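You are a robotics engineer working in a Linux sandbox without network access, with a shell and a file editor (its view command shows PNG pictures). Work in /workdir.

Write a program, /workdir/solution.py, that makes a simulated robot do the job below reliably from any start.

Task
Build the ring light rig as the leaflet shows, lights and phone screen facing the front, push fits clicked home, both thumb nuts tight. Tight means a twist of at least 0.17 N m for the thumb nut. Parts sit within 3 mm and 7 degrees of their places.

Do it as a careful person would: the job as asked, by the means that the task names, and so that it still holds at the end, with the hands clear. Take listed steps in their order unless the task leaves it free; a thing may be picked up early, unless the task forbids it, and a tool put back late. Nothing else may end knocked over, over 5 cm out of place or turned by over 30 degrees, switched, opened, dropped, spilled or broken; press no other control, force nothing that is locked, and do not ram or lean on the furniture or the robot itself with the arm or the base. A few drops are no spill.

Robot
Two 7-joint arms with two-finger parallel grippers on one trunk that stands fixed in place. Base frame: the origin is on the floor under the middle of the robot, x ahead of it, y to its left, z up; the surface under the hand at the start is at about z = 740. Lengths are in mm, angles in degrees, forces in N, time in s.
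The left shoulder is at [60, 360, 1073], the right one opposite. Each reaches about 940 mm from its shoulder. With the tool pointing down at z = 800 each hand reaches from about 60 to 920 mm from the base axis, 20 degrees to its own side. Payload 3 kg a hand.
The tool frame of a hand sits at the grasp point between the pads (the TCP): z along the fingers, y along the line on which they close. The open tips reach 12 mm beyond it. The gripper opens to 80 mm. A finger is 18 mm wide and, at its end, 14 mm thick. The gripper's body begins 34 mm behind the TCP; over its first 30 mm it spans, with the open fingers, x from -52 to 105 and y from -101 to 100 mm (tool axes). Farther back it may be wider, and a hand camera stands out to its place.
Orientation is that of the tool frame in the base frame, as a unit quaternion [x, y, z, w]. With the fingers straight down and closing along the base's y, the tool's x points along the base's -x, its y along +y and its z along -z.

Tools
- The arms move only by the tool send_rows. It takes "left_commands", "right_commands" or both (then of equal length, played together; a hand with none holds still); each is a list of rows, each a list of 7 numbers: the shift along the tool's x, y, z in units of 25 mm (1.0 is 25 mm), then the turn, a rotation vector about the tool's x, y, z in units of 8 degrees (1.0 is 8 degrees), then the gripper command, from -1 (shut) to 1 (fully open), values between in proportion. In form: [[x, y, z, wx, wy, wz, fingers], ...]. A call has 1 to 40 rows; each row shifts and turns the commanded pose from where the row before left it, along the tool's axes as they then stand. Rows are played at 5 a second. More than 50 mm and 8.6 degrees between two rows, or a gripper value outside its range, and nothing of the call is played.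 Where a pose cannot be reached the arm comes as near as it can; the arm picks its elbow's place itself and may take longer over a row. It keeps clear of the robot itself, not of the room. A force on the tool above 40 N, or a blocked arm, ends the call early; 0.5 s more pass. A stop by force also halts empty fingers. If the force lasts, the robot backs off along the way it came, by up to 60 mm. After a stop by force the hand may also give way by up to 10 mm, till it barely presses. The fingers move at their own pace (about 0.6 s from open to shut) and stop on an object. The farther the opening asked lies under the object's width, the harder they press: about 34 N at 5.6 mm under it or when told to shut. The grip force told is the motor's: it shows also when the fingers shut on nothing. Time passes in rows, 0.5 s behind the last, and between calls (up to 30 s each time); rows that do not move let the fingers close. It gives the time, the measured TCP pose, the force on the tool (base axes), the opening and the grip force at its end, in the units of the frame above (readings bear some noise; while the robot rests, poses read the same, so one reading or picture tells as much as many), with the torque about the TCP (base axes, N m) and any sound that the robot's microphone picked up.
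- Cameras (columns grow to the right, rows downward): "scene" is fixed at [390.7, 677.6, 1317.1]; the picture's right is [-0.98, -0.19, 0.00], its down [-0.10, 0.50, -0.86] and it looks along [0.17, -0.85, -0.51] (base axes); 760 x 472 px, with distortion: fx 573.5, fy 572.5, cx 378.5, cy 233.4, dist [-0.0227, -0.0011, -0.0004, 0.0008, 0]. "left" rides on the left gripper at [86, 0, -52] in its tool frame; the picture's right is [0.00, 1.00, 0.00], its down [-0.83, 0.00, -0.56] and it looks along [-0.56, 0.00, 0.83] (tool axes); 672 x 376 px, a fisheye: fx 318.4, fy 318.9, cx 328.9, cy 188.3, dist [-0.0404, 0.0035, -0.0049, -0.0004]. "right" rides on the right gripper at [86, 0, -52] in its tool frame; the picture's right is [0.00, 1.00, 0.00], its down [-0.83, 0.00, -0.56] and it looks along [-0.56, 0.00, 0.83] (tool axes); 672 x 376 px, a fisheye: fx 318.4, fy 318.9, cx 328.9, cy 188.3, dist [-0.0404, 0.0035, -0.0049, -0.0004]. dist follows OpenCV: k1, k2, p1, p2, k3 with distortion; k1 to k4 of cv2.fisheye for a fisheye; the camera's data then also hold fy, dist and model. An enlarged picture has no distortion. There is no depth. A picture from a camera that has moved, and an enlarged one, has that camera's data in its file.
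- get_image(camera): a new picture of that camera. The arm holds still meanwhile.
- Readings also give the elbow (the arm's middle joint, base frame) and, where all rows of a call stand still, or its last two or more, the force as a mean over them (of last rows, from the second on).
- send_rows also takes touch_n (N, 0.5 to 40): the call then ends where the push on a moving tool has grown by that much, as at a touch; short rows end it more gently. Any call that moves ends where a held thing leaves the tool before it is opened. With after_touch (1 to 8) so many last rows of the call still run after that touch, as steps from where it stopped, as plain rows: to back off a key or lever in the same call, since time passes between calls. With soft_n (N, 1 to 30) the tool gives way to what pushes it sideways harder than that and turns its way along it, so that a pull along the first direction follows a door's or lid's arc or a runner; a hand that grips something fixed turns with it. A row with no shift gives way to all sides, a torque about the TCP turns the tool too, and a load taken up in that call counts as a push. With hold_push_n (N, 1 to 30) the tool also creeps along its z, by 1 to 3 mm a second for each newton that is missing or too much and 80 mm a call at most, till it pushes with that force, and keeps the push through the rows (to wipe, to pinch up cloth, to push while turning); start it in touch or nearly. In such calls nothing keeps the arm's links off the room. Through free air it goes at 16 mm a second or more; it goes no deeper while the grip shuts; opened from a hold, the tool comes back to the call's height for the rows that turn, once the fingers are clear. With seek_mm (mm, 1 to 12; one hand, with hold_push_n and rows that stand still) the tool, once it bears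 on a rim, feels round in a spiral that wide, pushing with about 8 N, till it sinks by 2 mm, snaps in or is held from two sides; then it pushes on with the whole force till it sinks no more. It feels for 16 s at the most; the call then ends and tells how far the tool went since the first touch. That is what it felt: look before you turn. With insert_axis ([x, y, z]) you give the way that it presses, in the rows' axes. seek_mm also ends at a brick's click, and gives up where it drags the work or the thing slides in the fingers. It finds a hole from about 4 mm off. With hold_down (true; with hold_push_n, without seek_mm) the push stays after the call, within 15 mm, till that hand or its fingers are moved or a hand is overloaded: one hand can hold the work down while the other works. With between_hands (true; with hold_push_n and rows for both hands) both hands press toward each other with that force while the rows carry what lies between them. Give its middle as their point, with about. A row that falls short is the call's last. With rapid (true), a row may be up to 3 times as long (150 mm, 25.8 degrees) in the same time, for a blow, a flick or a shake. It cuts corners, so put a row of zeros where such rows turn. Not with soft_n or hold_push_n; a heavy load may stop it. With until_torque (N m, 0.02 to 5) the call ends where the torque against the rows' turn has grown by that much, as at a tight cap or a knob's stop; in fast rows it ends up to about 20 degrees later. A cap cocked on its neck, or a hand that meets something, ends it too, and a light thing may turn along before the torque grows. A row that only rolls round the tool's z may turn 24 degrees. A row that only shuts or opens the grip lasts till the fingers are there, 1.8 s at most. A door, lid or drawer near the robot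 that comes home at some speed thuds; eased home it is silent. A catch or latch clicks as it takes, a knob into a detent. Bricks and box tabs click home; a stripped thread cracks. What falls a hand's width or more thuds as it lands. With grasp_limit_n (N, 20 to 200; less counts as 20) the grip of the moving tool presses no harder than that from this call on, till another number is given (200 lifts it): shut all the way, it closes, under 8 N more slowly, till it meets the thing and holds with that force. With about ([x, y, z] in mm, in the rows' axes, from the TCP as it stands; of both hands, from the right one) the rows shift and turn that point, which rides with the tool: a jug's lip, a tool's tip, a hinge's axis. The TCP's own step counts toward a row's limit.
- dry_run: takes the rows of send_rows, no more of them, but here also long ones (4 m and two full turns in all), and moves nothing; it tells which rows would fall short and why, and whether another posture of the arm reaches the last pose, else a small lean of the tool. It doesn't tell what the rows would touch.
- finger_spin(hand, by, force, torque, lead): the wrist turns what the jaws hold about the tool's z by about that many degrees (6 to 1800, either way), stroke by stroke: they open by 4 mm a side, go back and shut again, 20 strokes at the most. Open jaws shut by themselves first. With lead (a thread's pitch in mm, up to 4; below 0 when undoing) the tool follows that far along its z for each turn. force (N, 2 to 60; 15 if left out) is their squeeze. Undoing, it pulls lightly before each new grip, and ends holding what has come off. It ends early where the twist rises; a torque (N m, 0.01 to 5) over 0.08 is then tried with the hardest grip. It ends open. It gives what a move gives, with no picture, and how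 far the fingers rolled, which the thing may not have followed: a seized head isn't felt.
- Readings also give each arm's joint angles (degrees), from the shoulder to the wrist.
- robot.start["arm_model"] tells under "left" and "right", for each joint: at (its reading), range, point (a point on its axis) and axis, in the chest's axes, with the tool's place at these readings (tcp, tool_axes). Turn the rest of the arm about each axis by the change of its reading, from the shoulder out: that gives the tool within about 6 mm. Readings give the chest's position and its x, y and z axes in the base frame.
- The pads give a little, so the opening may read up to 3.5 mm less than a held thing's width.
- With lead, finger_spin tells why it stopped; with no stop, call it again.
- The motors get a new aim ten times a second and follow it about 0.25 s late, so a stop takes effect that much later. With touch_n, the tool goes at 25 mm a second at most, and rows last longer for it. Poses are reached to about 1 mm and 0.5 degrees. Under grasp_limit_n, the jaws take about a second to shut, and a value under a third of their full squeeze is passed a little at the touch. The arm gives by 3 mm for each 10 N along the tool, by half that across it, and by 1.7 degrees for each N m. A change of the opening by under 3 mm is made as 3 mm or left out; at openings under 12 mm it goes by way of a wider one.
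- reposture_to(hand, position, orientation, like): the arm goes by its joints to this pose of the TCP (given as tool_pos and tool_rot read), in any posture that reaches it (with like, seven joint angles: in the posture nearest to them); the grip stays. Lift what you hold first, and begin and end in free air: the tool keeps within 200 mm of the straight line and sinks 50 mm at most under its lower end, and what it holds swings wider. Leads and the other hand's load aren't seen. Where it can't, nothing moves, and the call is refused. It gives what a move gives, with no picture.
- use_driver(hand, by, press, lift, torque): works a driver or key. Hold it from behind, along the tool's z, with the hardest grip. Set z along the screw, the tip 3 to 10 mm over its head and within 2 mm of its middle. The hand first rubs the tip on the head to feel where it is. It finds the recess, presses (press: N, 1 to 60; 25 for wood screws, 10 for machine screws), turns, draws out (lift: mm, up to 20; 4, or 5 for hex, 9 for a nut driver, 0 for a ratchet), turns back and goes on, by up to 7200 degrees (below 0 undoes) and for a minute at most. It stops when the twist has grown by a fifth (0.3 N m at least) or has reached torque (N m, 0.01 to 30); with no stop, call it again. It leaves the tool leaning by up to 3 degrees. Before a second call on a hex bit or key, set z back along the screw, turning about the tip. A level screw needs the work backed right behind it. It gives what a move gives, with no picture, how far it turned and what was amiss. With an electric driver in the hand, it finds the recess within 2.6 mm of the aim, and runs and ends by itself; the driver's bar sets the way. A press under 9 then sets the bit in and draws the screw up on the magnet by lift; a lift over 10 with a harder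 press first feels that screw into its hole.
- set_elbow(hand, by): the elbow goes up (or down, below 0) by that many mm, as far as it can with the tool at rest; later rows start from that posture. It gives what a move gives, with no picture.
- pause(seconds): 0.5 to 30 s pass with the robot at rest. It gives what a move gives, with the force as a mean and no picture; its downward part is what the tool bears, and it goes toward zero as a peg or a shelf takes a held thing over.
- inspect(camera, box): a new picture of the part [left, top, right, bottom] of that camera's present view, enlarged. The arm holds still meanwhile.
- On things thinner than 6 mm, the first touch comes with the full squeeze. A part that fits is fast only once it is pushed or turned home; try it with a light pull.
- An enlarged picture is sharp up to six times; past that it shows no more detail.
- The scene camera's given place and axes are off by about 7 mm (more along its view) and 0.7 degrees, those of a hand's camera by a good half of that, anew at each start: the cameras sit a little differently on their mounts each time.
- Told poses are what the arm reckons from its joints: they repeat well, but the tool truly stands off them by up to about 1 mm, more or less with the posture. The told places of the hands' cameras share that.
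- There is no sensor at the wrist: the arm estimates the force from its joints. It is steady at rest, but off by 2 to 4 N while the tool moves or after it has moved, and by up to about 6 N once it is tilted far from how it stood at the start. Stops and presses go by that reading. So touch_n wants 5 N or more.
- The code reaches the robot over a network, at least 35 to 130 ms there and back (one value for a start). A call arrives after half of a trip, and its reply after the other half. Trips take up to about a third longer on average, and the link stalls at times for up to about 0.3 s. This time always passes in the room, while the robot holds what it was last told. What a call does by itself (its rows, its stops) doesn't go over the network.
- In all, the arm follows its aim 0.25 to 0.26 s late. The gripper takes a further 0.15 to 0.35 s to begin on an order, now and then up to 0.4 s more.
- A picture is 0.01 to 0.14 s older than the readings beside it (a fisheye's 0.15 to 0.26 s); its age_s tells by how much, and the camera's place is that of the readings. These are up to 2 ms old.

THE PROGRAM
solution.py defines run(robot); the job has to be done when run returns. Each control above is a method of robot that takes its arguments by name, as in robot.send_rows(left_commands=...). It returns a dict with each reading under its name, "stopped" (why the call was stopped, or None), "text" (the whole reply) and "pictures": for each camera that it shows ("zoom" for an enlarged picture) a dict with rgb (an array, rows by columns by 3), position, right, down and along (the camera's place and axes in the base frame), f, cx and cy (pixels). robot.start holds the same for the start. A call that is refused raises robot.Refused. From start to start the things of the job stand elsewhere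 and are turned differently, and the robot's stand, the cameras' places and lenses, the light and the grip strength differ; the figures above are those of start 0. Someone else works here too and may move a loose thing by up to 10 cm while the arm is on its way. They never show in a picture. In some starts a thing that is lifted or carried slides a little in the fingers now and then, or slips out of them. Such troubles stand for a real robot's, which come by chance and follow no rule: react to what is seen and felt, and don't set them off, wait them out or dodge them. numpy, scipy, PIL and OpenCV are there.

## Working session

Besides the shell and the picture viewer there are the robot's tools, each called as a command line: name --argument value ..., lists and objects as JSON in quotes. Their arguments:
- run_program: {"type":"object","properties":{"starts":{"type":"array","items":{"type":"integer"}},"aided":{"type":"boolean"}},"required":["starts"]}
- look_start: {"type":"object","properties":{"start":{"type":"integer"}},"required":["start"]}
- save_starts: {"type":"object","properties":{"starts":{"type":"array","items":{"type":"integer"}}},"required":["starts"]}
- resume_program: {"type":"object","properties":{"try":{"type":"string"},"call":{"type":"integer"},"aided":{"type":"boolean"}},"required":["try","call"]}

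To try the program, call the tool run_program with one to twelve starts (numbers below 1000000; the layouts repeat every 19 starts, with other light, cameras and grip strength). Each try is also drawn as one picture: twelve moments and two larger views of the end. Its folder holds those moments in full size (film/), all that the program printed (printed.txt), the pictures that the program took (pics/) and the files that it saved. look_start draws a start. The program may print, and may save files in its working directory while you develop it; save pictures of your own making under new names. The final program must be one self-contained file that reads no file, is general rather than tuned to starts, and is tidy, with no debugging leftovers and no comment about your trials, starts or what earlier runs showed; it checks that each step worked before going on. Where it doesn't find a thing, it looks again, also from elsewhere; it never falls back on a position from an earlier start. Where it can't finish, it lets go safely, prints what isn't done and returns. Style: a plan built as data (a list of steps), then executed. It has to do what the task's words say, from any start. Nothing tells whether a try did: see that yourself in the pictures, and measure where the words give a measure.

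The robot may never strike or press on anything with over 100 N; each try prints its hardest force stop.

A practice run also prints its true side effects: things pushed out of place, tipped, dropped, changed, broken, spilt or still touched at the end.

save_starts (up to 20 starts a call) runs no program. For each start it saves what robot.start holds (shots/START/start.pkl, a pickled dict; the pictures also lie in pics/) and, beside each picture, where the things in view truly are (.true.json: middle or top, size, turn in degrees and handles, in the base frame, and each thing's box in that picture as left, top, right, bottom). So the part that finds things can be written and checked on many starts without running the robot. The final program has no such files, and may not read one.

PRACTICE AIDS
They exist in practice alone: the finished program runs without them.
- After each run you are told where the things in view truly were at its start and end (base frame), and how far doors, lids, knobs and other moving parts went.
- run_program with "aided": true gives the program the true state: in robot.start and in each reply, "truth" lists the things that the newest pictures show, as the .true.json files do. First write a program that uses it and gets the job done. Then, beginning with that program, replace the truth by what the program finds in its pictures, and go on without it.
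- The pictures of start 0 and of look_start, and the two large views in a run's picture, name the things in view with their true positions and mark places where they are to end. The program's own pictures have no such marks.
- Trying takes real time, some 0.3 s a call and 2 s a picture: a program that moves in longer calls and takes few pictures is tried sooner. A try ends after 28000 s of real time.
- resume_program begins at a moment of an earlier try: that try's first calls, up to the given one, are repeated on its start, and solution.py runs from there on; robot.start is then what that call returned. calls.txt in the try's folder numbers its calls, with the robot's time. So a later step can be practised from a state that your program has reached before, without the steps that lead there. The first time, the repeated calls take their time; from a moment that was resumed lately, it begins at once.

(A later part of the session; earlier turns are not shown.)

```bash
cd /workdir && cat src/30_views.py src/35_finding.py
```

```text
# ---------------------------------------------------------------------------------------------
# Pictures, and fitting shapes to their edges
# ---------------------------------------------------------------------------------------------

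def in_sight(points, eye, balls, shapes):
    """Which points are hidden from the eye neither by the balls nor by the placed shapes."""
    way, far = unit(points - eye), np.linalg.norm(points - eye, axis=1)
    centres, radii = balls[0] - eye, balls[1] + 2
    apart_from_eye = np.linalg.norm(centres, axis=1) > radii + 10
    centres, radii = centres[apart_from_eye], radii[apart_from_eye]
    along = way @ centres.T
    free = ~((np.sum(centres ** 2, 1) - along ** 2 < radii ** 2) & (along > 0) & (along < far[:, None])).any(1)
    for shape, T in shapes:
        near = free & (np.linalg.norm(np.cross(way, apply(T, shape.middle) - eye), axis=1) < shape.radius)
        if near.any():
            back = inverse(T)
            free[near] = ~shape.hides(apply(back, points[near] - 1.5 * way[near]), apply(back, eye))
    return free


class View:
    """One picture with its camera, and the balls that cover the robot as it stood."""

    def __init__(self, picture, side, correction, balls, wood=None):
        self.side, self.balls = side, balls
        self.camera = pose(picture["position"], axes(picture["along"], np.asarray(picture["down"], float))) @ correction
        self.focal = np.array([picture["f"], picture.get("fy", picture["f"])], float)
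        self.centre = np.array([picture["cx"], picture["cy"]], float)
        self.fisheye = picture.get("model") == "fisheye"
        self.lens = np.asarray(picture.get("dist", ()), float)
        self.image = cv2.GaussianBlur(np.ascontiguousarray(picture["rgb"], np.float32), (0, 0), 0.8)
        self.size = np.array(self.image.shape[1::-1])
        self.wood = table_colour(self) if wood is None else wood

    def moved(self, twist):
        other = copy.copy(self)
        other.camera = self.camera @ from_twist(twist)
        return other

    @property
    def eye(self):
        return self.camera[:3, 3]

    @cached_property
    def hues(self):
        return hue_map(self)

    def bend(self, angle):
        return angle * (1 + sum(k * angle ** (2 * i + 2) for i, k in enumerate(self.lens)))

    def pixels(self, local):
        """Where points given in the camera's frame fall."""
        if self.fisheye:
            off = np.maximum(np.linalg.norm(local[..., :2], axis=-1, keepdims=True), 1e-9)
            flat = local[..., :2] / off * self.bend(np.minimum(np.arctan2(off, local[..., 2:]), 1.45))
        else:
            flat = local[..., :2] / np.maximum(local[..., 2:], 1.0)
        return flat * self.focal + self.centre

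    def project(self, points):
        return self.pixels(apply(inverse(self.camera), points))

    def rays(self, pixels):
        flat = (np.asarray(pixels, float) - self.centre) / self.focal
        off = np.maximum(np.linalg.norm(flat, axis=-1, keepdims=True), 1e-9)
        grid = np.linspace(0, 1.3, 200)
        angle = np.interp(off, self.bend(grid), grid) if self.fisheye else np.arctan(off)
        return np.concatenate([flat / off * np.sin(angle), np.cos(angle)], axis=-1) @ self.camera[:3, :3].T

    def on_level(self, pixels, z):
        """Where the rays through these pixels meet a level plane."""
        rays = self.rays(pixels)
        return self.eye + rays * (z - self.eye[2]) / np.minimum(rays[..., 2:], -0.02)

    def lookup(self, layer, pixels):
        column, row = np.moveaxis(np.clip(pixels + 0.5, 0, self.size - 1).astype(int), -1, 0)
        return layer[row, column]

    def covers(self, pixels, margin=3):
        inside = np.all((pixels >= margin) & (pixels <= self.size - 1 - margin), axis=-1)
        if self.fisheye:
            inside &= np.linalg.norm((pixels - self.centre) / self.focal, axis=-1) < 1.0
        return inside

    def visible_edges(self, shape, T, others=()):
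        """The indices of the shape's edge points that this picture should show."""
        eye = apply(inverse(T), self.eye)
        way = unit(eye - shape.edge)
        front_a, front_b = np.sum(way * shape.normal_a, 1), np.sum(way * shape.normal_b, 1)
        shown = np.where(shape.sharp, np.maximum(front_a, front_b) > 0.12, False) | (front_a * front_b < 0)
        shown &= np.abs(np.sum(way * shape.tangent, 1)) < 0.97
        index = np.flatnonzero(shown)
        index = index[self.covers(self.project(apply(T, shape.edge[index])))]
        index = index[~shape.hides(shape.edge[index] + 0.15 * unit(shape.normal_a + shape.normal_b)[index], eye)]
        return index[in_sight(apply(T, shape.edge[index]), self.eye, self.balls, others)]


class Trace:
    """A shape's visible edge points in one view, with the picture's edges found across each of them."""

    def __init__(self, view, shape, T, index, reach):
        self.points, self.share = apply(T, shape.edge[index]), shape.share[index]
        tangent, pixels = shape.tangent[index] @ T[:3, :3].T, view.project(self.points)
        self.outward = unit(np.cross(self.points - view.eye, tangent))
        along = unit(view.project(self.points + 0.1 * tangent) - pixels)
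        across = along @ np.array([[0, 1], [-1, 0]])
        mm = 0.1 / np.sum((view.project(self.points + 0.1 * self.outward) - pixels) * across, 1)
        self.pixel = np.abs(mm)
        half = int(np.clip(reach / np.median(self.pixel), 4, 90)) + 2
        steps = np.arange(-half, half + 1)
        profile = 0
        for side in (-2, 0, 2) if np.median(self.pixel) < 0.5 else (-1, 0, 1):
            at = ((pixels + side * along)[:, None] + steps[:, None] * across[:, None]).astype(np.float32)
            profile += cv2.remap(view.image, at[..., 0], at[..., 1], cv2.INTER_LINEAR, borderMode=cv2.BORDER_REPLICATE) / 3
        slope = np.linalg.norm(profile[:, 2:] - profile[:, :-2], axis=2) / 2
        flanks = np.pad(slope, ((0, 0), (4, 4)), "edge")
        ridge = np.maximum(slope - 0.45 * (flanks[:, :-8] + flanks[:, 8:]), 0)[:, 1:-1]
        left, mid, right = slope[:, :-2], slope[:, 1:-1], slope[:, 2:]
        ridge[(mid < left) | (mid <= right)] = 0
        fraction = np.clip(0.5 * (left - right) / np.minimum(left - 2 * mid + right, -1e-6), -0.5, 0.5)
        best = np.argsort(-ridge, axis=1)[:, :4]
        height = np.take_along_axis(ridge, best, 1)
        self.offsets = (steps[2:-2][best] + np.take_along_axis(fraction, best, 1)) * mm[:, None]
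        self.strength = height ** 2 / (height ** 2 + 2.0 ** 2) * (0.6 + 0.4 * height / (height + 10))

    def slopes(self, frame):
        """How far each point moves across its edge under a small twist in this frame."""
        moment = np.radians(np.cross(self.points - frame[:3, 3], self.outward))
        return np.hstack([self.outward @ frame[:3, :3], moment @ frame[:3, :3]])

    def match(self, moved, width):
        """For each point, once moved so far, its gap to the picture's edges near it and how well these support it."""
        gaps = moved[:, None] - self.offsets
        weight = self.strength * np.exp(-0.5 * (gaps / np.maximum(width, 0.7 * self.pixel)[:, None]) ** 2)
        return (weight * gaps).sum(1) / np.maximum(weight.sum(1), 1e-9), weight.max(1)


Guess = namedtuple("Guess", "shape pose frame spread")
Fit = namedtuple("Fit", "poses support mounts")


def fit(guesses, views, others=(), reach=8.0, shake=(0.7, 0.1), mount=(0.01, 0.01)):
    """Fits shapes to the views' edges. A guess may be off by its spread (a twist in its frame), each view by
    `shake` and each hand's camera by `mount` (mm, degrees). Gives the poses, the share of each shape's edges
    that the pictures bear out, and the twists that correct the two cameras."""
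    spread = np.concatenate([guess.spread for guess in guesses] + [np.repeat(shake, 3)] * len(views) + [np.repeat(mount, 3)] * 2)
    values = np.zeros((len(spread) // 6, 6))
    placed = lambda: [g.frame @ from_twist(v) @ inverse(g.frame) @ g.pose for g, v in zip(guesses, values)]
    support = np.zeros((len(guesses), 2))
    for stage in np.geomspace(reach, 1.5, 3):
        shapes, traced, traces = [(g.shape, T) for g, T in zip(guesses, placed())], values.copy(), []
        for k, view in enumerate(views, len(guesses)):
            arm = len(values) - 2 + SIDES.index(view.side)
            view = view.moved(values[k] + values[arm])
            for i, (shape, T) in enumerate(shapes):
                index = view.visible_edges(shape, T, shapes[:i] + shapes[i + 1:] + list(others))
                if len(index):
                    trace = Trace(view, shape, T, index, 1.5 * stage)
                    slopes = np.hstack([trace.slopes(guesses[i].frame)] + 2 * [-trace.slopes(view.camera)])
                    traces.append((trace, slopes, (6 * np.array([[i], [k], [arm]]) + np.arange(6)).ravel()))
        for width in stage * np.geomspace(0.6, 0.2, 8):
            normal, pull = np.diag(spread ** -2.0), values.ravel() / spread ** 2
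            support[:] = 0
            for trace, slopes, columns in traces:
                gap, borne = trace.match(slopes @ (values - traced).ravel()[columns], width)
                weight = trace.share * borne / (borne + 0.15) / np.maximum(2 * width, 1.5 * trace.pixel) ** 2
                normal[np.ix_(columns, columns)] += slopes.T @ (slopes * weight[:, None])
                pull[columns] += slopes.T @ (weight * gap)
                support[columns[0] // 6] += np.array([borne, np.ones(len(borne))]) @ (trace.share / np.maximum(trace.pixel, 0.5))
            values = values - np.linalg.solve(normal, pull).reshape(-1, 6)
    return Fit(placed(), support[:, 0] / (support[:, 1] + 5), values[-2:])


# ---------------------------------------------------------------------------------------------
# Finding things by their colours
# ---------------------------------------------------------------------------------------------

# Ranges of brightness, red over green and green over blue, as logarithms of their ratio to the table's.
HUES = {
    "wood": ((-0.62, 0.35), (-0.08, 0.12), (-0.11, 0.15)),
    "black": ((-9, -0.62), (-0.33, 0.08), (-0.48, 0.05)),
    "grey": ((-0.62, 0.25), (-0.32, -0.08), (-0.48, -0.14)),
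    "white": ((0.25, 9), (-0.32, -0.08), (-0.48, -0.14)),
    "red": ((-9, 9), (0.33, 9), (-0.6, 0.25)),
    "blue": ((-9, 9), (-9, -0.3), (-9, -0.52)),
    "yellow": ((-9, 9), (-0.25, 0.3), (0.26, 9)),
    "pink": ((-0.6, 9), (-0.03, 0.3), (-0.5, -0.14)),
}
LABELS = ["hidden", "other", *HUES]

# How much a pixel of each hue speaks for a surface of some colour. Hues that are not named speak against it.
EVIDENCE = {
    "black": {"black": 1, "grey": 0.1},
    "grey": {"grey": 1, "black": 0.2, "white": 0},
    "steel": {"grey": 1, "white": 1, "wood": 0, "black": -0.3, "other": 0.2},
    "white": {"white": 1, "grey": 0.2},
    "paper": {"white": 1, "grey": 0.2, "black": 0, "other": 0},
    "print": {"white": 2, "grey": 1.5, "black": 0.3, "other": 0.5, "wood": 0},
    "red": {"red": 1, "pink": 0.3},
    "blue": {"blue": 1, "grey": 0, "black": 0},
    "yellow": {"yellow": 1, "other": 0},
    "pink": {"pink": 1, "other": 0, "red": 0, "white": 0},
    "wood": {"wood": 0, "other": 0},
}
VOTES = {colour: np.array([{"hidden": 0, "other": -0.3, **votes}.get(label, -1) for label in LABELS])
         for colour, votes in EVIDENCE.items()}

TABLE_SIZE = np.array([705, 1300])


def silhouette(view, shapes):
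    mask = np.zeros(view.image.shape[:2], np.uint8)
    for shape, T in shapes:
        for solid in shape.solids:
            corners = apply(inverse(view.camera) @ T, solid.points)
            points = np.vstack([corners, (corners + np.roll(corners, 1, 0)) / 2])
            points = points[points[:, 2] > 5]
            if len(points):
                cv2.fillConvexPoly(mask, cv2.convexHull(view.pixels(points).round().astype(np.int32)), 1)
    return mask


def table_colour(view):
    """The logarithm of the colour that most of the table has in a picture from above."""
    spots = np.mgrid[520:900:10, -700:300:10, TABLE:TABLE + 1].reshape(3, -1).T
    spots = spots[view.covers(view.project(spots)) & in_sight(spots, view.eye, view.balls, [])]
    logs = np.log(view.lookup(view.image, view.project(spots)) + 8)
    warmth = logs[:, 0] - logs[:, 2]
    return np.median(logs[np.abs(warmth - np.percentile(warmth, 70, method="nearest")) < 0.12], 0)


def hue_map(view):
    """Each pixel's index into LABELS; the robot counts as hidden."""
    logs = np.log(view.image + 8) - view.wood
    features = np.dstack([logs.mean(2), logs[..., 0] - logs[..., 1], logs[..., 1] - logs[..., 2]])
    labels = np.ones(features.shape[:2], np.uint8)
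    for index, ranges in enumerate(map(np.array, HUES.values()), 2):
        labels[np.all((features > ranges[:, 0]) & (features < ranges[:, 1]), 2)] = index
    coarse = np.mgrid[2:view.size[1]:4, 2:view.size[0]:4][::-1].transpose(1, 2, 0)
    clear = in_sight(view.on_level(coarse, TABLE).reshape(-1, 3), view.eye, view.balls, []).reshape(coarse.shape[:2])
    return labels * cv2.resize(np.uint8(clear & view.covers(coarse, 0)), view.size, interpolation=cv2.INTER_NEAREST)


def find_table(views):
    """The table's near right and far left corner: where, seen from above, bright wood ends."""
    grid = np.mgrid[250:1350:5, -1100:800:5, TABLE:TABLE + 1][..., 0].transpose(1, 2, 0)
    total, count = 0, 1e-3
    for view in views:
        pixels = view.project(grid)
        label = view.lookup(view.hues, pixels) * view.covers(pixels)
        bright = np.clip(np.mean(np.log(view.lookup(view.image, pixels) + 8) - view.wood, -1), -0.5, 0.2) + 0.6
        total, count = total + bright * (label == LABELS.index("wood")), count + (label > 0)

    def first_edge(profile, length):
        rise = np.convolve(profile, [1, 1, 0, -1, -1], "valid")
        return 2 + np.argmax(rise[:-length] - rise[length:])

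    top, (deep, wide) = total / count, TABLE_SIZE // 5
    column = first_edge(top[60:120].mean(0), wide)
    corner = grid[first_edge(np.percentile(top[:, column:column + wide], 60, axis=1), deep), column, :2]
    return np.array([corner, corner + TABLE_SIZE])


def inside(area, points, margin=0.0):
    return np.all((points[..., :2] > area[0] + margin) & (points[..., :2] < area[1] - margin), -1)


def lying(kind, T, spread=10.0):
    """The guess that a thing lies on a level surface near this pose."""
    return Guess(kind.shape, T, pose(apply(T, kind.shape.middle)), np.array([spread, spread, 0.2, 0.5, 0.5, spread]))


class Search:
    """Looks for one kind of thing in some views, leaving out what known shapes cover and grey beyond the table."""

    def __init__(self, kind, views, known, table):
        self.kind, self.shape, self.views, self.known, self.maps = kind, kind.shape, views, known, []
        self.ballot = np.array([VOTES[colour] for colour in self.shape.skin_colour])
        for view in views:
            labels = view.hues * (1 - cv2.dilate(silhouette(view, known), np.ones((5, 5))))
            grey = np.nonzero(labels == LABELS.index("grey"))
            labels[grey] *= inside(table, view.on_level(np.column_stack(grey[::-1]), TABLE), 5)
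            self.maps.append(labels)

    def votes(self, poses, samples):
        """For each pose the pixels' votes for the thing standing there, and how many pixels it should show."""
        if len(poses) * samples > 100000:
            return np.hstack([self.votes(half, samples) for half in np.array_split(poses, 2)])
        shape = self.shape
        some = np.unique(np.linspace(0, len(shape.skin) - 1, samples).astype(int))
        points, normals = apply(poses, shape.skin[some]), shape.skin_normal[some] @ poses[:, :3, :3].transpose(0, 2, 1)
        total = np.zeros((2, len(poses)))
        for view, labels in zip(self.views, self.maps):
            way = view.eye - points
            facing = np.einsum("ijk,ijk->ij", way, normals)
            row, sample = np.nonzero(facing > 0)
            pixels = view.project(points[row, sample])
            label = view.lookup(labels, pixels) * view.covers(pixels, 0)
            far = np.linalg.norm(way[row, sample], axis=1)
            area = facing[row, sample] / far / np.maximum(far, 150) ** 2 * (label > 0)
            total += [np.bincount(row, weight, len(poses)) for weight in (area * self.ballot[some[sample], label], area)]
        return total * (320 * shape.spacing) ** 2 * len(shape.skin) / len(some)

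    def overflow(self, T):
        """How many pixels of the thing's colours lie just outside its outline, weighed as its votes are."""
        total, own = 0.0, self.ballot.max(0) >= 1
        for view, labels in zip(self.views, self.maps):
            far = np.linalg.norm(apply(T, self.shape.middle) - view.eye)
            away = cv2.distanceTransform(1 - silhouette(view, [(self.shape, T)]), cv2.DIST_L2, 3) * far / view.focal[0]
            total += np.sum(own[labels[(away > 4) & (away < 15)]]) * (320 / view.focal[0] * min(far / 150, 1)) ** 2
        return total

    def patches(self, colour, height):
        """Where the patches of a colour would lie if they were at this height."""
        found = []
        for view, labels in zip(self.views, self.maps):
            mask = cv2.morphologyEx((VOTES[colour][labels] >= 1).astype(np.uint8), cv2.MORPH_OPEN, np.ones((3, 3)))
            _, _, stats, middles = cv2.connectedComponentsWithStats(mask)
            found += list(view.on_level(middles[1:][stats[1:, cv2.CC_STAT_AREA] > 12], height))
        found = np.reshape(found, (-1, 3))
        return found[np.unique(np.round(found / 15), axis=0, return_index=True)[1]]

    def leading(self, poses, count):
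        """The indices of the poses with the most votes, leaving out those that are much like a better one."""
        kept, corners = [], np.array(list(itertools.product(*zip(self.shape.low, self.shape.high))))
        alike = max(4, 0.12 * np.median(self.shape.high - self.shape.low))
        for k in np.argsort(-self.votes(poses, 400)[0]):
            twins = apply(poses[k] @ self.kind.symmetry, corners)[:, None]
            if not kept or np.linalg.norm(twins - apply(poses[kept], corners), axis=3).max(2).min() > alike:
                kept.append(k)
                if len(kept) == count:
                    break
        return kept

    def climb(self, poses, frames, moves):
        """Improves each pose's votes by ever smaller moves, which are twists in its frame."""
        sizes = np.geomspace(4 + self.shape.radius / 8, 1, 4)
        steps = np.array([[np.eye(4)] + [from_twist(sign * size * np.array(move)) for move in moves for sign in (1, -1)]
                          for size in sizes])
        local, frames, stage = inverse(frames) @ poses, frames.copy(), np.zeros(len(poses), int)
        for _ in range(20):
            busy = np.flatnonzero(stage < len(sizes))
            if len(busy):
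                tried = frames[busy, None] @ steps[stage[busy]]
                best = self.votes((tried @ local[busy, None]).reshape(-1, 4, 4), 500)[0].reshape(len(busy), -1).argmax(1)
                frames[busy] = tried[np.arange(len(busy)), best]
                stage[busy] += best == 0
        return frames @ local

    def best(self, guesses, shake=(0.7, 0.1), least=0.22):
        """Of the guesses, once fitted, the pose that both colours and edges bear out best; or None."""
        found, most = None, 0.0
        for guess in guesses:
            (T,), (support,), _ = fit([guess], self.views, self.known, shake=shake)
            (votes,), (shown,) = self.votes(T[None], 3000)
            merit = (votes - 0.5 * self.overflow(T)) * support ** 2
            if DEBUG: print('   ', apply(T, self.shape.middle), T[2,:3], f'{np.degrees(np.arctan2(T[1,0],T[0,0])):.0f} {votes:.0f} {votes/(shown+1e-9):.2f} {support:.2f} {merit:.0f}')  # dev
            if votes > 0.1 * shown and support > least and merit > most:
                found, most = T, merit
        return found

    def at_rest(self, area, floors=(TABLE,), shake=(0.7, 0.1)):
        """The pose of the thing as it lies within the area, on a surface at one of these heights; or None."""
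        shape, poses, pivots = self.shape, [], []
        for rest, floor, colour in itertools.product(self.kind.rests, floors, np.unique(shape.skin_colour)):
            seen = np.maximum(shape.skin_normal @ rest[2, :3] + 0.2, 0)
            if seen[shape.skin_colour == colour].sum() > 0.2 * seen.sum():
                middle = np.average(apply(rest, shape.skin), 0, seen * (shape.skin_colour == colour))
                yaws = 24 // len(self.kind.symmetry) if abs(rest[2, 2]) > 0.99 else 24
                turned = [turn(Z, 15 * k) @ shift(*-middle) @ rest for k in range(yaws)]
                spots = self.patches(colour, floor + middle[2])
                for spot, T in itertools.product(spots[inside(area, spots)], turned):
                    poses.append(pose(spot) @ T)
                    pivots.append(pose(spot))
        if not poses:
            return None
        poses, pivots = np.array(poses), np.array(pivots)
        kept = self.leading(poses, 36)
        poses = self.climb(poses[kept], pivots[kept], np.eye(6)[[0, 1, 5]] * [[1], [1], [min(80 / shape.radius, 2)]])
        poses = poses[inside(area, apply(poses, shape.middle))]
        return self.best([lying(self.kind, T) for T in poses[self.leading(poses, 7)]], shake) if len(poses) else None
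```

```bash
cd /workdir && cat src/40_kinematics.py src/50_cell.py
```

```text
# ---------------------------------------------------------------------------------------------
# Arm kinematics, for many postures at once
# ---------------------------------------------------------------------------------------------

class Kinematics:
    """One arm, built from the robot's own description of it."""

    EASY = np.array([0, 10, 0, 110, 0, 55, -45.0])
    STIFFNESS = np.array([0.3, 0.1, 1.0, 0.1, 0.6, 0.1, 0.15])

    def __init__(self, start, side):
        model = start["arm_model"][side]
        chest = pose(start["chest position"], np.transpose(start["chest axes"]))
        self.at = np.array(model["at"], float)
        self.low, self.high = np.array(model["range"], float).T
        self.point = apply(chest, np.array(model["point"], float))
        self.axis = unit(np.array(model["axis"], float) @ chest[:3, :3].T)
        self.tool = chest @ pose(model["tcp"], axes(model["tool_axes"][2], np.array(model["tool_axes"][1], float)))
        self.cross = np.array([np.cross(a, np.eye(3)).T for a in self.axis])
        self.shoulder = self.point[1]
        p, a, tool = self.point, self.axis, self.tool[:3, 2]
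        forearm = a[4] * np.sign(a[4] @ (p[4] - p[3]))
        rods = [(0, p[0] - 200 * Z, p[0], 85), (0, p[1] - 60 * a[1], p[1] + 60 * a[1], 70), (1, p[1], p[2], 66),
                (2, p[3] - 55 * a[3], p[3] + 55 * a[3], 66), (3, p[4] - 385 * forearm, p[4] - 200 * forearm, 62),
                (4, p[5] - 75 * a[5], p[5] + 75 * a[5], 52), (5, p[5], p[6] - 107 * tool, 52),
                (5, p[6] - 140 * tool, p[6] - 70 * tool, 48)]
        rods += [(4, p[5] + 80 * side * a[5], p[5] + 25 * side * a[5] - 200 * forearm, 45) for side in (-1, 1)]
        strings = [chain(rod[1:]) for rod in rods]
        self.ball_centre, self.ball_radius = joined(*strings)
        self.ball_link = np.concatenate([[rod[0]] * len(radii) for rod, (_, radii) in zip(rods, strings)])

    def links(self, q):
        """How each of the seven links has moved since the described posture: shape (n, 7, 4, 4)."""
        angle = np.radians(np.atleast_2d(q) - self.at)[..., None, None]
        R = np.eye(3) + np.sin(angle) * self.cross + (1 - np.cos(angle)) * (self.cross @ self.cross)
        T = np.zeros(R.shape[:2] + (4, 4))
        T[..., :3, :3], T[..., 3, 3] = R, 1
        T[..., :3, 3] = self.point - (R @ self.point[..., None])[..., 0]
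        for k in range(1, 7):
            T[:, k] = T[:, k - 1] @ T[:, k]
        return T

    def forward(self, q):
        return self.links(q)[:, 6] @ self.tool

    def solve(self, goals, q, rounds=30, relax=0.25):
        """Damped least squares from the postures q toward the goals; gives postures and which of them arrived."""
        q = np.array(np.broadcast_to(q, (len(goals), 7)), float)
        low, high = self.low + 3, self.high - 3
        low[3] = 32
        for k in range(rounds):
            T = self.links(q)
            tool = T[:, 6] @ self.tool
            spin = rotation_vectors(goals[:, :3, :3] @ tool[:, :3, :3].transpose(0, 2, 1))
            error = np.hstack([(goals[:, :3, 3] - tool[:, :3, 3]) / 300, spin])
            size = np.linalg.norm(error, axis=1, keepdims=True)
            if k == rounds - 1:
                break
            axis = (T[..., :3, :3] @ self.axis[..., None])[..., 0]
            point = (T[..., :3, :3] @ self.point[..., None])[..., 0] + T[..., :3, 3]
            J = np.concatenate([np.cross(axis, tool[:, None, :3, 3] - point) / 300, axis], 2).transpose(0, 2, 1)
            room = np.minimum(q - low, high - q)
            pull = np.radians(self.EASY - q) * (self.STIFFNESS + np.clip(1 - room / 20, 0, 1)) * relax * (k < rounds - 6)
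            error = error * np.minimum(1, 0.6 / np.maximum(size, 1e-9)) - (J @ pull[..., None])[..., 0]
            free = np.ones_like(q)
            for _ in range(2):
                weighted = J * free[:, None]
                gram = weighted @ J.transpose(0, 2, 1) + (1e-4 + 0.02 * np.minimum(size, 1)[..., None]) * np.eye(6)
                step = np.degrees(pull + (weighted.transpose(0, 2, 1) @ np.linalg.solve(gram, error[..., None]))[..., 0])
                free = np.where((q + step < low) | (q + step > high), 0.02, free)
            q = np.clip(q + step, low, high)
        return q, size[:, 0] < 0.003

    def postures(self, goals):
        """For each goal the easiest posture that reaches it, and its strain (infinite if there is none)."""
        goals = np.asarray(goals)
        best, cost = np.tile(self.EASY, (len(goals), 1)), np.full(len(goals), np.inf)
        wrist = goals[:, :3, 3] - 207 * goals[:, :3, 2]
        near = np.flatnonzero(np.linalg.norm(wrist - self.shoulder, axis=1) < 810)
        seeds = [(0, 0, 40), (0, 0, -130), (40, -80, -45), (-40, 80, -45), (40, -80, -170), (-40, 80, 80)]
        for k, (third, fifth, last) in enumerate(seeds):
            todo = near if k < 2 else near[cost[near] > 2]
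            if len(todo):
                q, reached = self.solve(goals[todo], np.array([0, 15, third, 105, fifth, 50, last], float))
                strain = np.where(reached, self.strain(q), np.inf)
                better = strain < cost[todo]
                best[todo[better]], cost[todo[better]] = q[better], strain[better]
        return best, cost

    def strain(self, q):
        """Grows near the joints' limits, with the arm stretched out and with the elbow swung aside."""
        room = np.minimum(q - self.low, self.high - q)
        return (3 * np.sum(np.clip(1 - room / 25, 0, 1) ** 2, -1) + 3 * np.clip((58 - q[..., 3]) / 25, 0, 2) ** 2
                + (q[..., 2] / 80) ** 2 + (q[..., 4] / 130) ** 2)

    def balls(self, q):
        """Balls that cover the arm from its foot to its wrist, for each posture."""
        T = self.links(q)[:, self.ball_link]
        return (T[..., :3, :3] @ self.ball_centre[..., None])[..., 0] + T[..., :3, 3], self.ball_radius


def chain(*rods):
    """Centres and radii of balls strung along rods (one end, other end, radius)."""
    balls = [np.r_[centre, radius] for a, b, radius in rods
             for centre in np.linspace(a, b, 1 + int(np.ceil(np.linalg.norm(np.subtract(a, b)) / max(0.9 * radius, 6))))]
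    return np.array(balls)[:, :3], np.array(balls)[:, 3]


FINGER = chain(*[((x, y, 10), (x, y, -8), 2) for x in (-7, 7) for y in (2, 11)],
               ((0, 7, 5), (0, 8, -7), 7), ((0, 13, -16), (0, 17, -30), 10.5))
PALM = chain(*[((0, -83, z), (0, 83, z), 21) for z in (-55, -87)], *[((x, -95, -41), (x, 95, -41), 7) for x in (-13, 13)],
             *[((-42, y, -52), (-42, y, -68), 12) for y in (-7, 7)],
             ((0, 0, -125), (0, 0, -160), 47), ((0, -68, -128), (0, 68, -128), 33),
             ((30, 0, -95), (70, 0, -78), 12), ((91, 0, -63), (91, 0, -63), 23))
CAMERA = pose((86, 0, -52), axes((-0.561, 0, 0.828), -np.array([0.828, 0, 0.561])))


def hand_balls(tools, openings):
    """Balls that cover the hand, for each tool pose and opening."""
    tools = np.reshape(tools, (-1, 4, 4))
    finger = FINGER[0] + np.multiply.outer(np.broadcast_to(openings, len(tools)) / 2, Y)[:, None]
    local = np.concatenate([finger, finger * (1, -1, 1), np.broadcast_to(PALM[0], (len(tools), *PALM[0].shape))], 1)
    return apply(tools, local), np.r_[FINGER[1], FINGER[1], PALM[1]]


def joined(*balls):
    return np.concatenate([centres for centres, _ in balls], -2), np.concatenate([radii for _, radii in balls])


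def clearance(centres, radii, obstacles, enough):
    """For each set of balls its distance from the nearest of the placed shapes, but no more than enough."""
    least = np.full(len(centres), float(enough))
    if not len(centres):
        return least
    low, high = (centres - radii[:, None]).min(1) - enough, (centres + radii[:, None]).max(1) + enough
    for shape, T in obstacles:
        corners = apply(T, shape.points)
        sets = np.flatnonzero(np.all((low < corners.max(0)) & (high > corners.min(0)), 1))
        local = apply(inverse(T), centres[sets].reshape(-1, 3)).reshape(len(sets), len(radii), 3)
        outside = np.linalg.norm(np.maximum(np.maximum(shape.low - local, local - shape.high), 0), axis=2)
        row, ball = np.nonzero(outside - radii < enough)
        if len(row):
            distance = shape.distance(local[row, ball])
            distance = np.where(distance > 0, np.maximum(distance, outside[row, ball]), distance)
            np.minimum.at(least, sets[row], distance - radii[ball])
    return least


def ball_gap(centres, radii, other):
    """For each set of balls its distance from one other set."""
    low, high = (other[0] - other[1][:, None]).min(0), (other[0] + other[1][:, None]).max(0)
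    outside = np.linalg.norm(np.maximum(np.maximum(low - centres, centres - high), 0), axis=2) - radii
    row, ball = np.nonzero(outside < 60)
    least = np.full(len(centres), 60.0)
    for part in np.array_split(np.arange(len(row)), 1 + len(row) // 20000):
        gaps = (cdist(centres[row[part], ball[part]], other[0]) - other[1]).min(1) - radii[ball[part]]
        np.minimum.at(least, row[part], gaps)
    return least


# ---------------------------------------------------------------------------------------------
# The robot, and what it believes about the room
# ---------------------------------------------------------------------------------------------

class Thing:
    """A thing in the room. Its pose is None for as long as it is not known."""

    def __init__(self, name, kind):
        self.name, self.kind, self.pose, self.mounted = name, kind, None, False
        self.bad_grasps = []


class Arm:
    """One arm with its hand and camera. While it holds a load, `grasp` is the tool's pose in the load's frame."""

    def __init__(self, cell, side):
        self.cell, self.side, self.model = cell, side, Kinematics(cell.reading, side)
        self.mount, self.wood = np.eye(4), None
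        self.opening, self.load, self.grasp, self.held_width = 80.0, None, None, 0.0

    def read(self, name):
        return np.array(self.cell.reading[f"{self.side}_{name}"], float)

    @property
    def other(self):
        return self.cell.arms[1 - SIDES.index(self.side)]

    @property
    def tool(self):
        return pose(self.read("tool_pos"), Rotation.from_quat(self.read("tool_rot")).as_matrix())

    @property
    def joints(self):
        return self.read("joint angles")

    @property
    def width(self):
        return float(self.read("grip_width"))

    def balls(self, q=None, tools=None):
        """The balls of arm and hand in these postures, or in the present one."""
        if q is None:
            centres, radii = self.balls(self.joints[None], self.tool)
            return centres[0], radii
        return joined(self.model.balls(q), hand_balls(self.model.forward(q) if tools is None else tools, self.width))

    def rows(self, goals, step, swing):
        """Rows that take the tool along straight lines through these poses."""
        rows, now = [], self.tool
        for goal in goals:
            twist = to_twist(inverse(now) @ goal)
            count = int(np.ceil(max(np.linalg.norm(twist[:3]) / step, np.linalg.norm(twist[3:]) / swing, 0.1)))
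            for k in range(count):
                along = twist[:3] @ turn(twist[3:] * k / count)[:3, :3]
                rows.append([*along / count / 25, *twist[3:] / count / 8, self.opening / 40 - 1])
            now = goal
        return np.array(rows).tolist()

    def move(self, *goals, step=25.0, swing=6.0, **options):
        """Moves through these poses; tells whether it was stopped on the way."""
        rows = self.rows(goals, step, swing)
        for first in range(0, len(rows), 40):
            if self.cell.call("send_rows", **{f"{self.side}_commands": rows[first:first + 40]}, **options)["stopped"]:
                return True
        return False

    def glide(self, *goals, step=25.0):
        """Moves through poses that should be in free air."""
        if self.move(*goals, step=step):
            raise Trouble(f"the {self.side} arm was stopped: {self.cell.reading['stopped']}")

    def reposture(self, goal, q):
        if self.cell.call("reposture_to", hand=self.side, position=goal[:3, 3].tolist(), like=q.tolist(),
                          orientation=Rotation.from_matrix(goal[:3, :3]).as_quat().tolist())["stopped"]:
            raise Trouble(f"the {self.side} arm was stopped: {self.cell.reading['stopped']}")

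    def grip(self, opening):
        self.opening = float(np.clip(opening, 0, 80))
        self.move(self.tool)

    def take(self, thing, width):
        """Shuts the fingers on a thing that is this wide between them."""
        self.grip(0)
        if not width - thing.kind.squash < self.width < width + 2.5:
            missed = self.width
            self.grip(width + 16)
            raise Trouble(f"the fingers shut to {missed:.0f} mm on the {thing.name}, not to {width:.0f}")
        self.load, self.grasp, self.held_width = thing, inverse(thing.pose) @ self.tool, self.width

    def release(self, opening):
        self.load = None
        self.grip(opening)

    def look(self, points=None):
        """A picture of the hand's camera: the whole view, or enlarged around these points."""
        self.cell.rest()
        if points is None:
            return self.view(self.cell.robot.get_image(camera=self.side)["pictures"][self.side])
        pixels = self.wide.pixels(apply(inverse(self.tool @ CAMERA @ self.mount), points))
        low, high = np.clip(pixels.min(0), 0, self.wide.size), np.clip(pixels.max(0), 0, self.wide.size)
        half = np.clip(np.max(high - low) / 2 + 8, 56, 180)
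        middle = np.clip((low + high) / 2, half, self.wide.size - half)
        box = np.r_[middle - half, middle + half].round().astype(int).tolist()
        return self.view(self.cell.robot.inspect(camera=self.side, box=box)["pictures"]["zoom"])

    def view(self, picture):
        view = View(picture, self.side, self.mount, joined(self.balls(), self.other.balls()), self.wood)
        if view.fisheye:
            self.wide = view
        return view


class Cell:
    """The robot at its table."""

    def __init__(self, robot, things):
        self.robot, self.reading, self.things, self.moving = robot, robot.start, things, False
        self.arms = [Arm(self, side) for side in SIDES]
        self.table = np.array([(300.0, -950.0), (1000.0, 550.0)])
        self.unexplored = [(Shape([box((300, 1000), (-950, 550), (TABLE, 910), "wood"),
                                   box((760, 1000), (-600, 300), (TABLE, 1010), "wood")], step=100), np.eye(4))]

    def call(self, control, **arguments):
        """Calls the robot and keeps track of what its hands hold."""
        try:
            self.reading, self.moving = getattr(self.robot, control)(**arguments), control != "pause"
        except self.robot.Refused as refusal:
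            raise Trouble(f"the robot refused: {refusal}") from None
        trace_call(self, control, arguments)  # dev
        for arm in self.arms:
            load = arm.load
            if load and arm.width < min(arm.held_width - 4, 0.6 * arm.held_width):
                arm.load = load.pose = None
                raise Trouble(f"the {load.name} slipped out of the fingers")
            if load:
                load.pose = arm.tool @ inverse(arm.grasp)
        return self.reading

    def rest(self):
        if self.moving:
            self.call("pause", seconds=0.5)

    def placed(self, skip=()):
        return [thing for thing in self.things.values() if thing.pose is not None and thing not in skip]

    def missing(self):
        return [thing for thing in self.things.values() if thing.pose is None and thing.name != "phone rest"]

    def holder(self, thing):
        return next((arm for arm in self.arms if arm.load is thing), None)

    def shapes(self, skip=()):
        return [(thing.kind.hull, thing.pose) for thing in self.placed(skip)]

    def obstacles(self, skip=()):
        return self.shapes(skip) + self.unexplored

    def room(self, centres, radii, skip=(), enough=15):
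        """For each set of balls its distance from the things and from the wall behind the table."""
        wall = np.min(self.table[1, 0] - centres[..., 0] - radii, 1)
        return np.minimum(wall, clearance(centres, radii, self.obstacles(skip), enough))


def above_table(centres, radii):
    return np.min(centres[..., 2] - radii, 1) - TABLE


def before_robot(centres, radii):
    return np.min(centres[..., 0] - radii, 1) - 170
```

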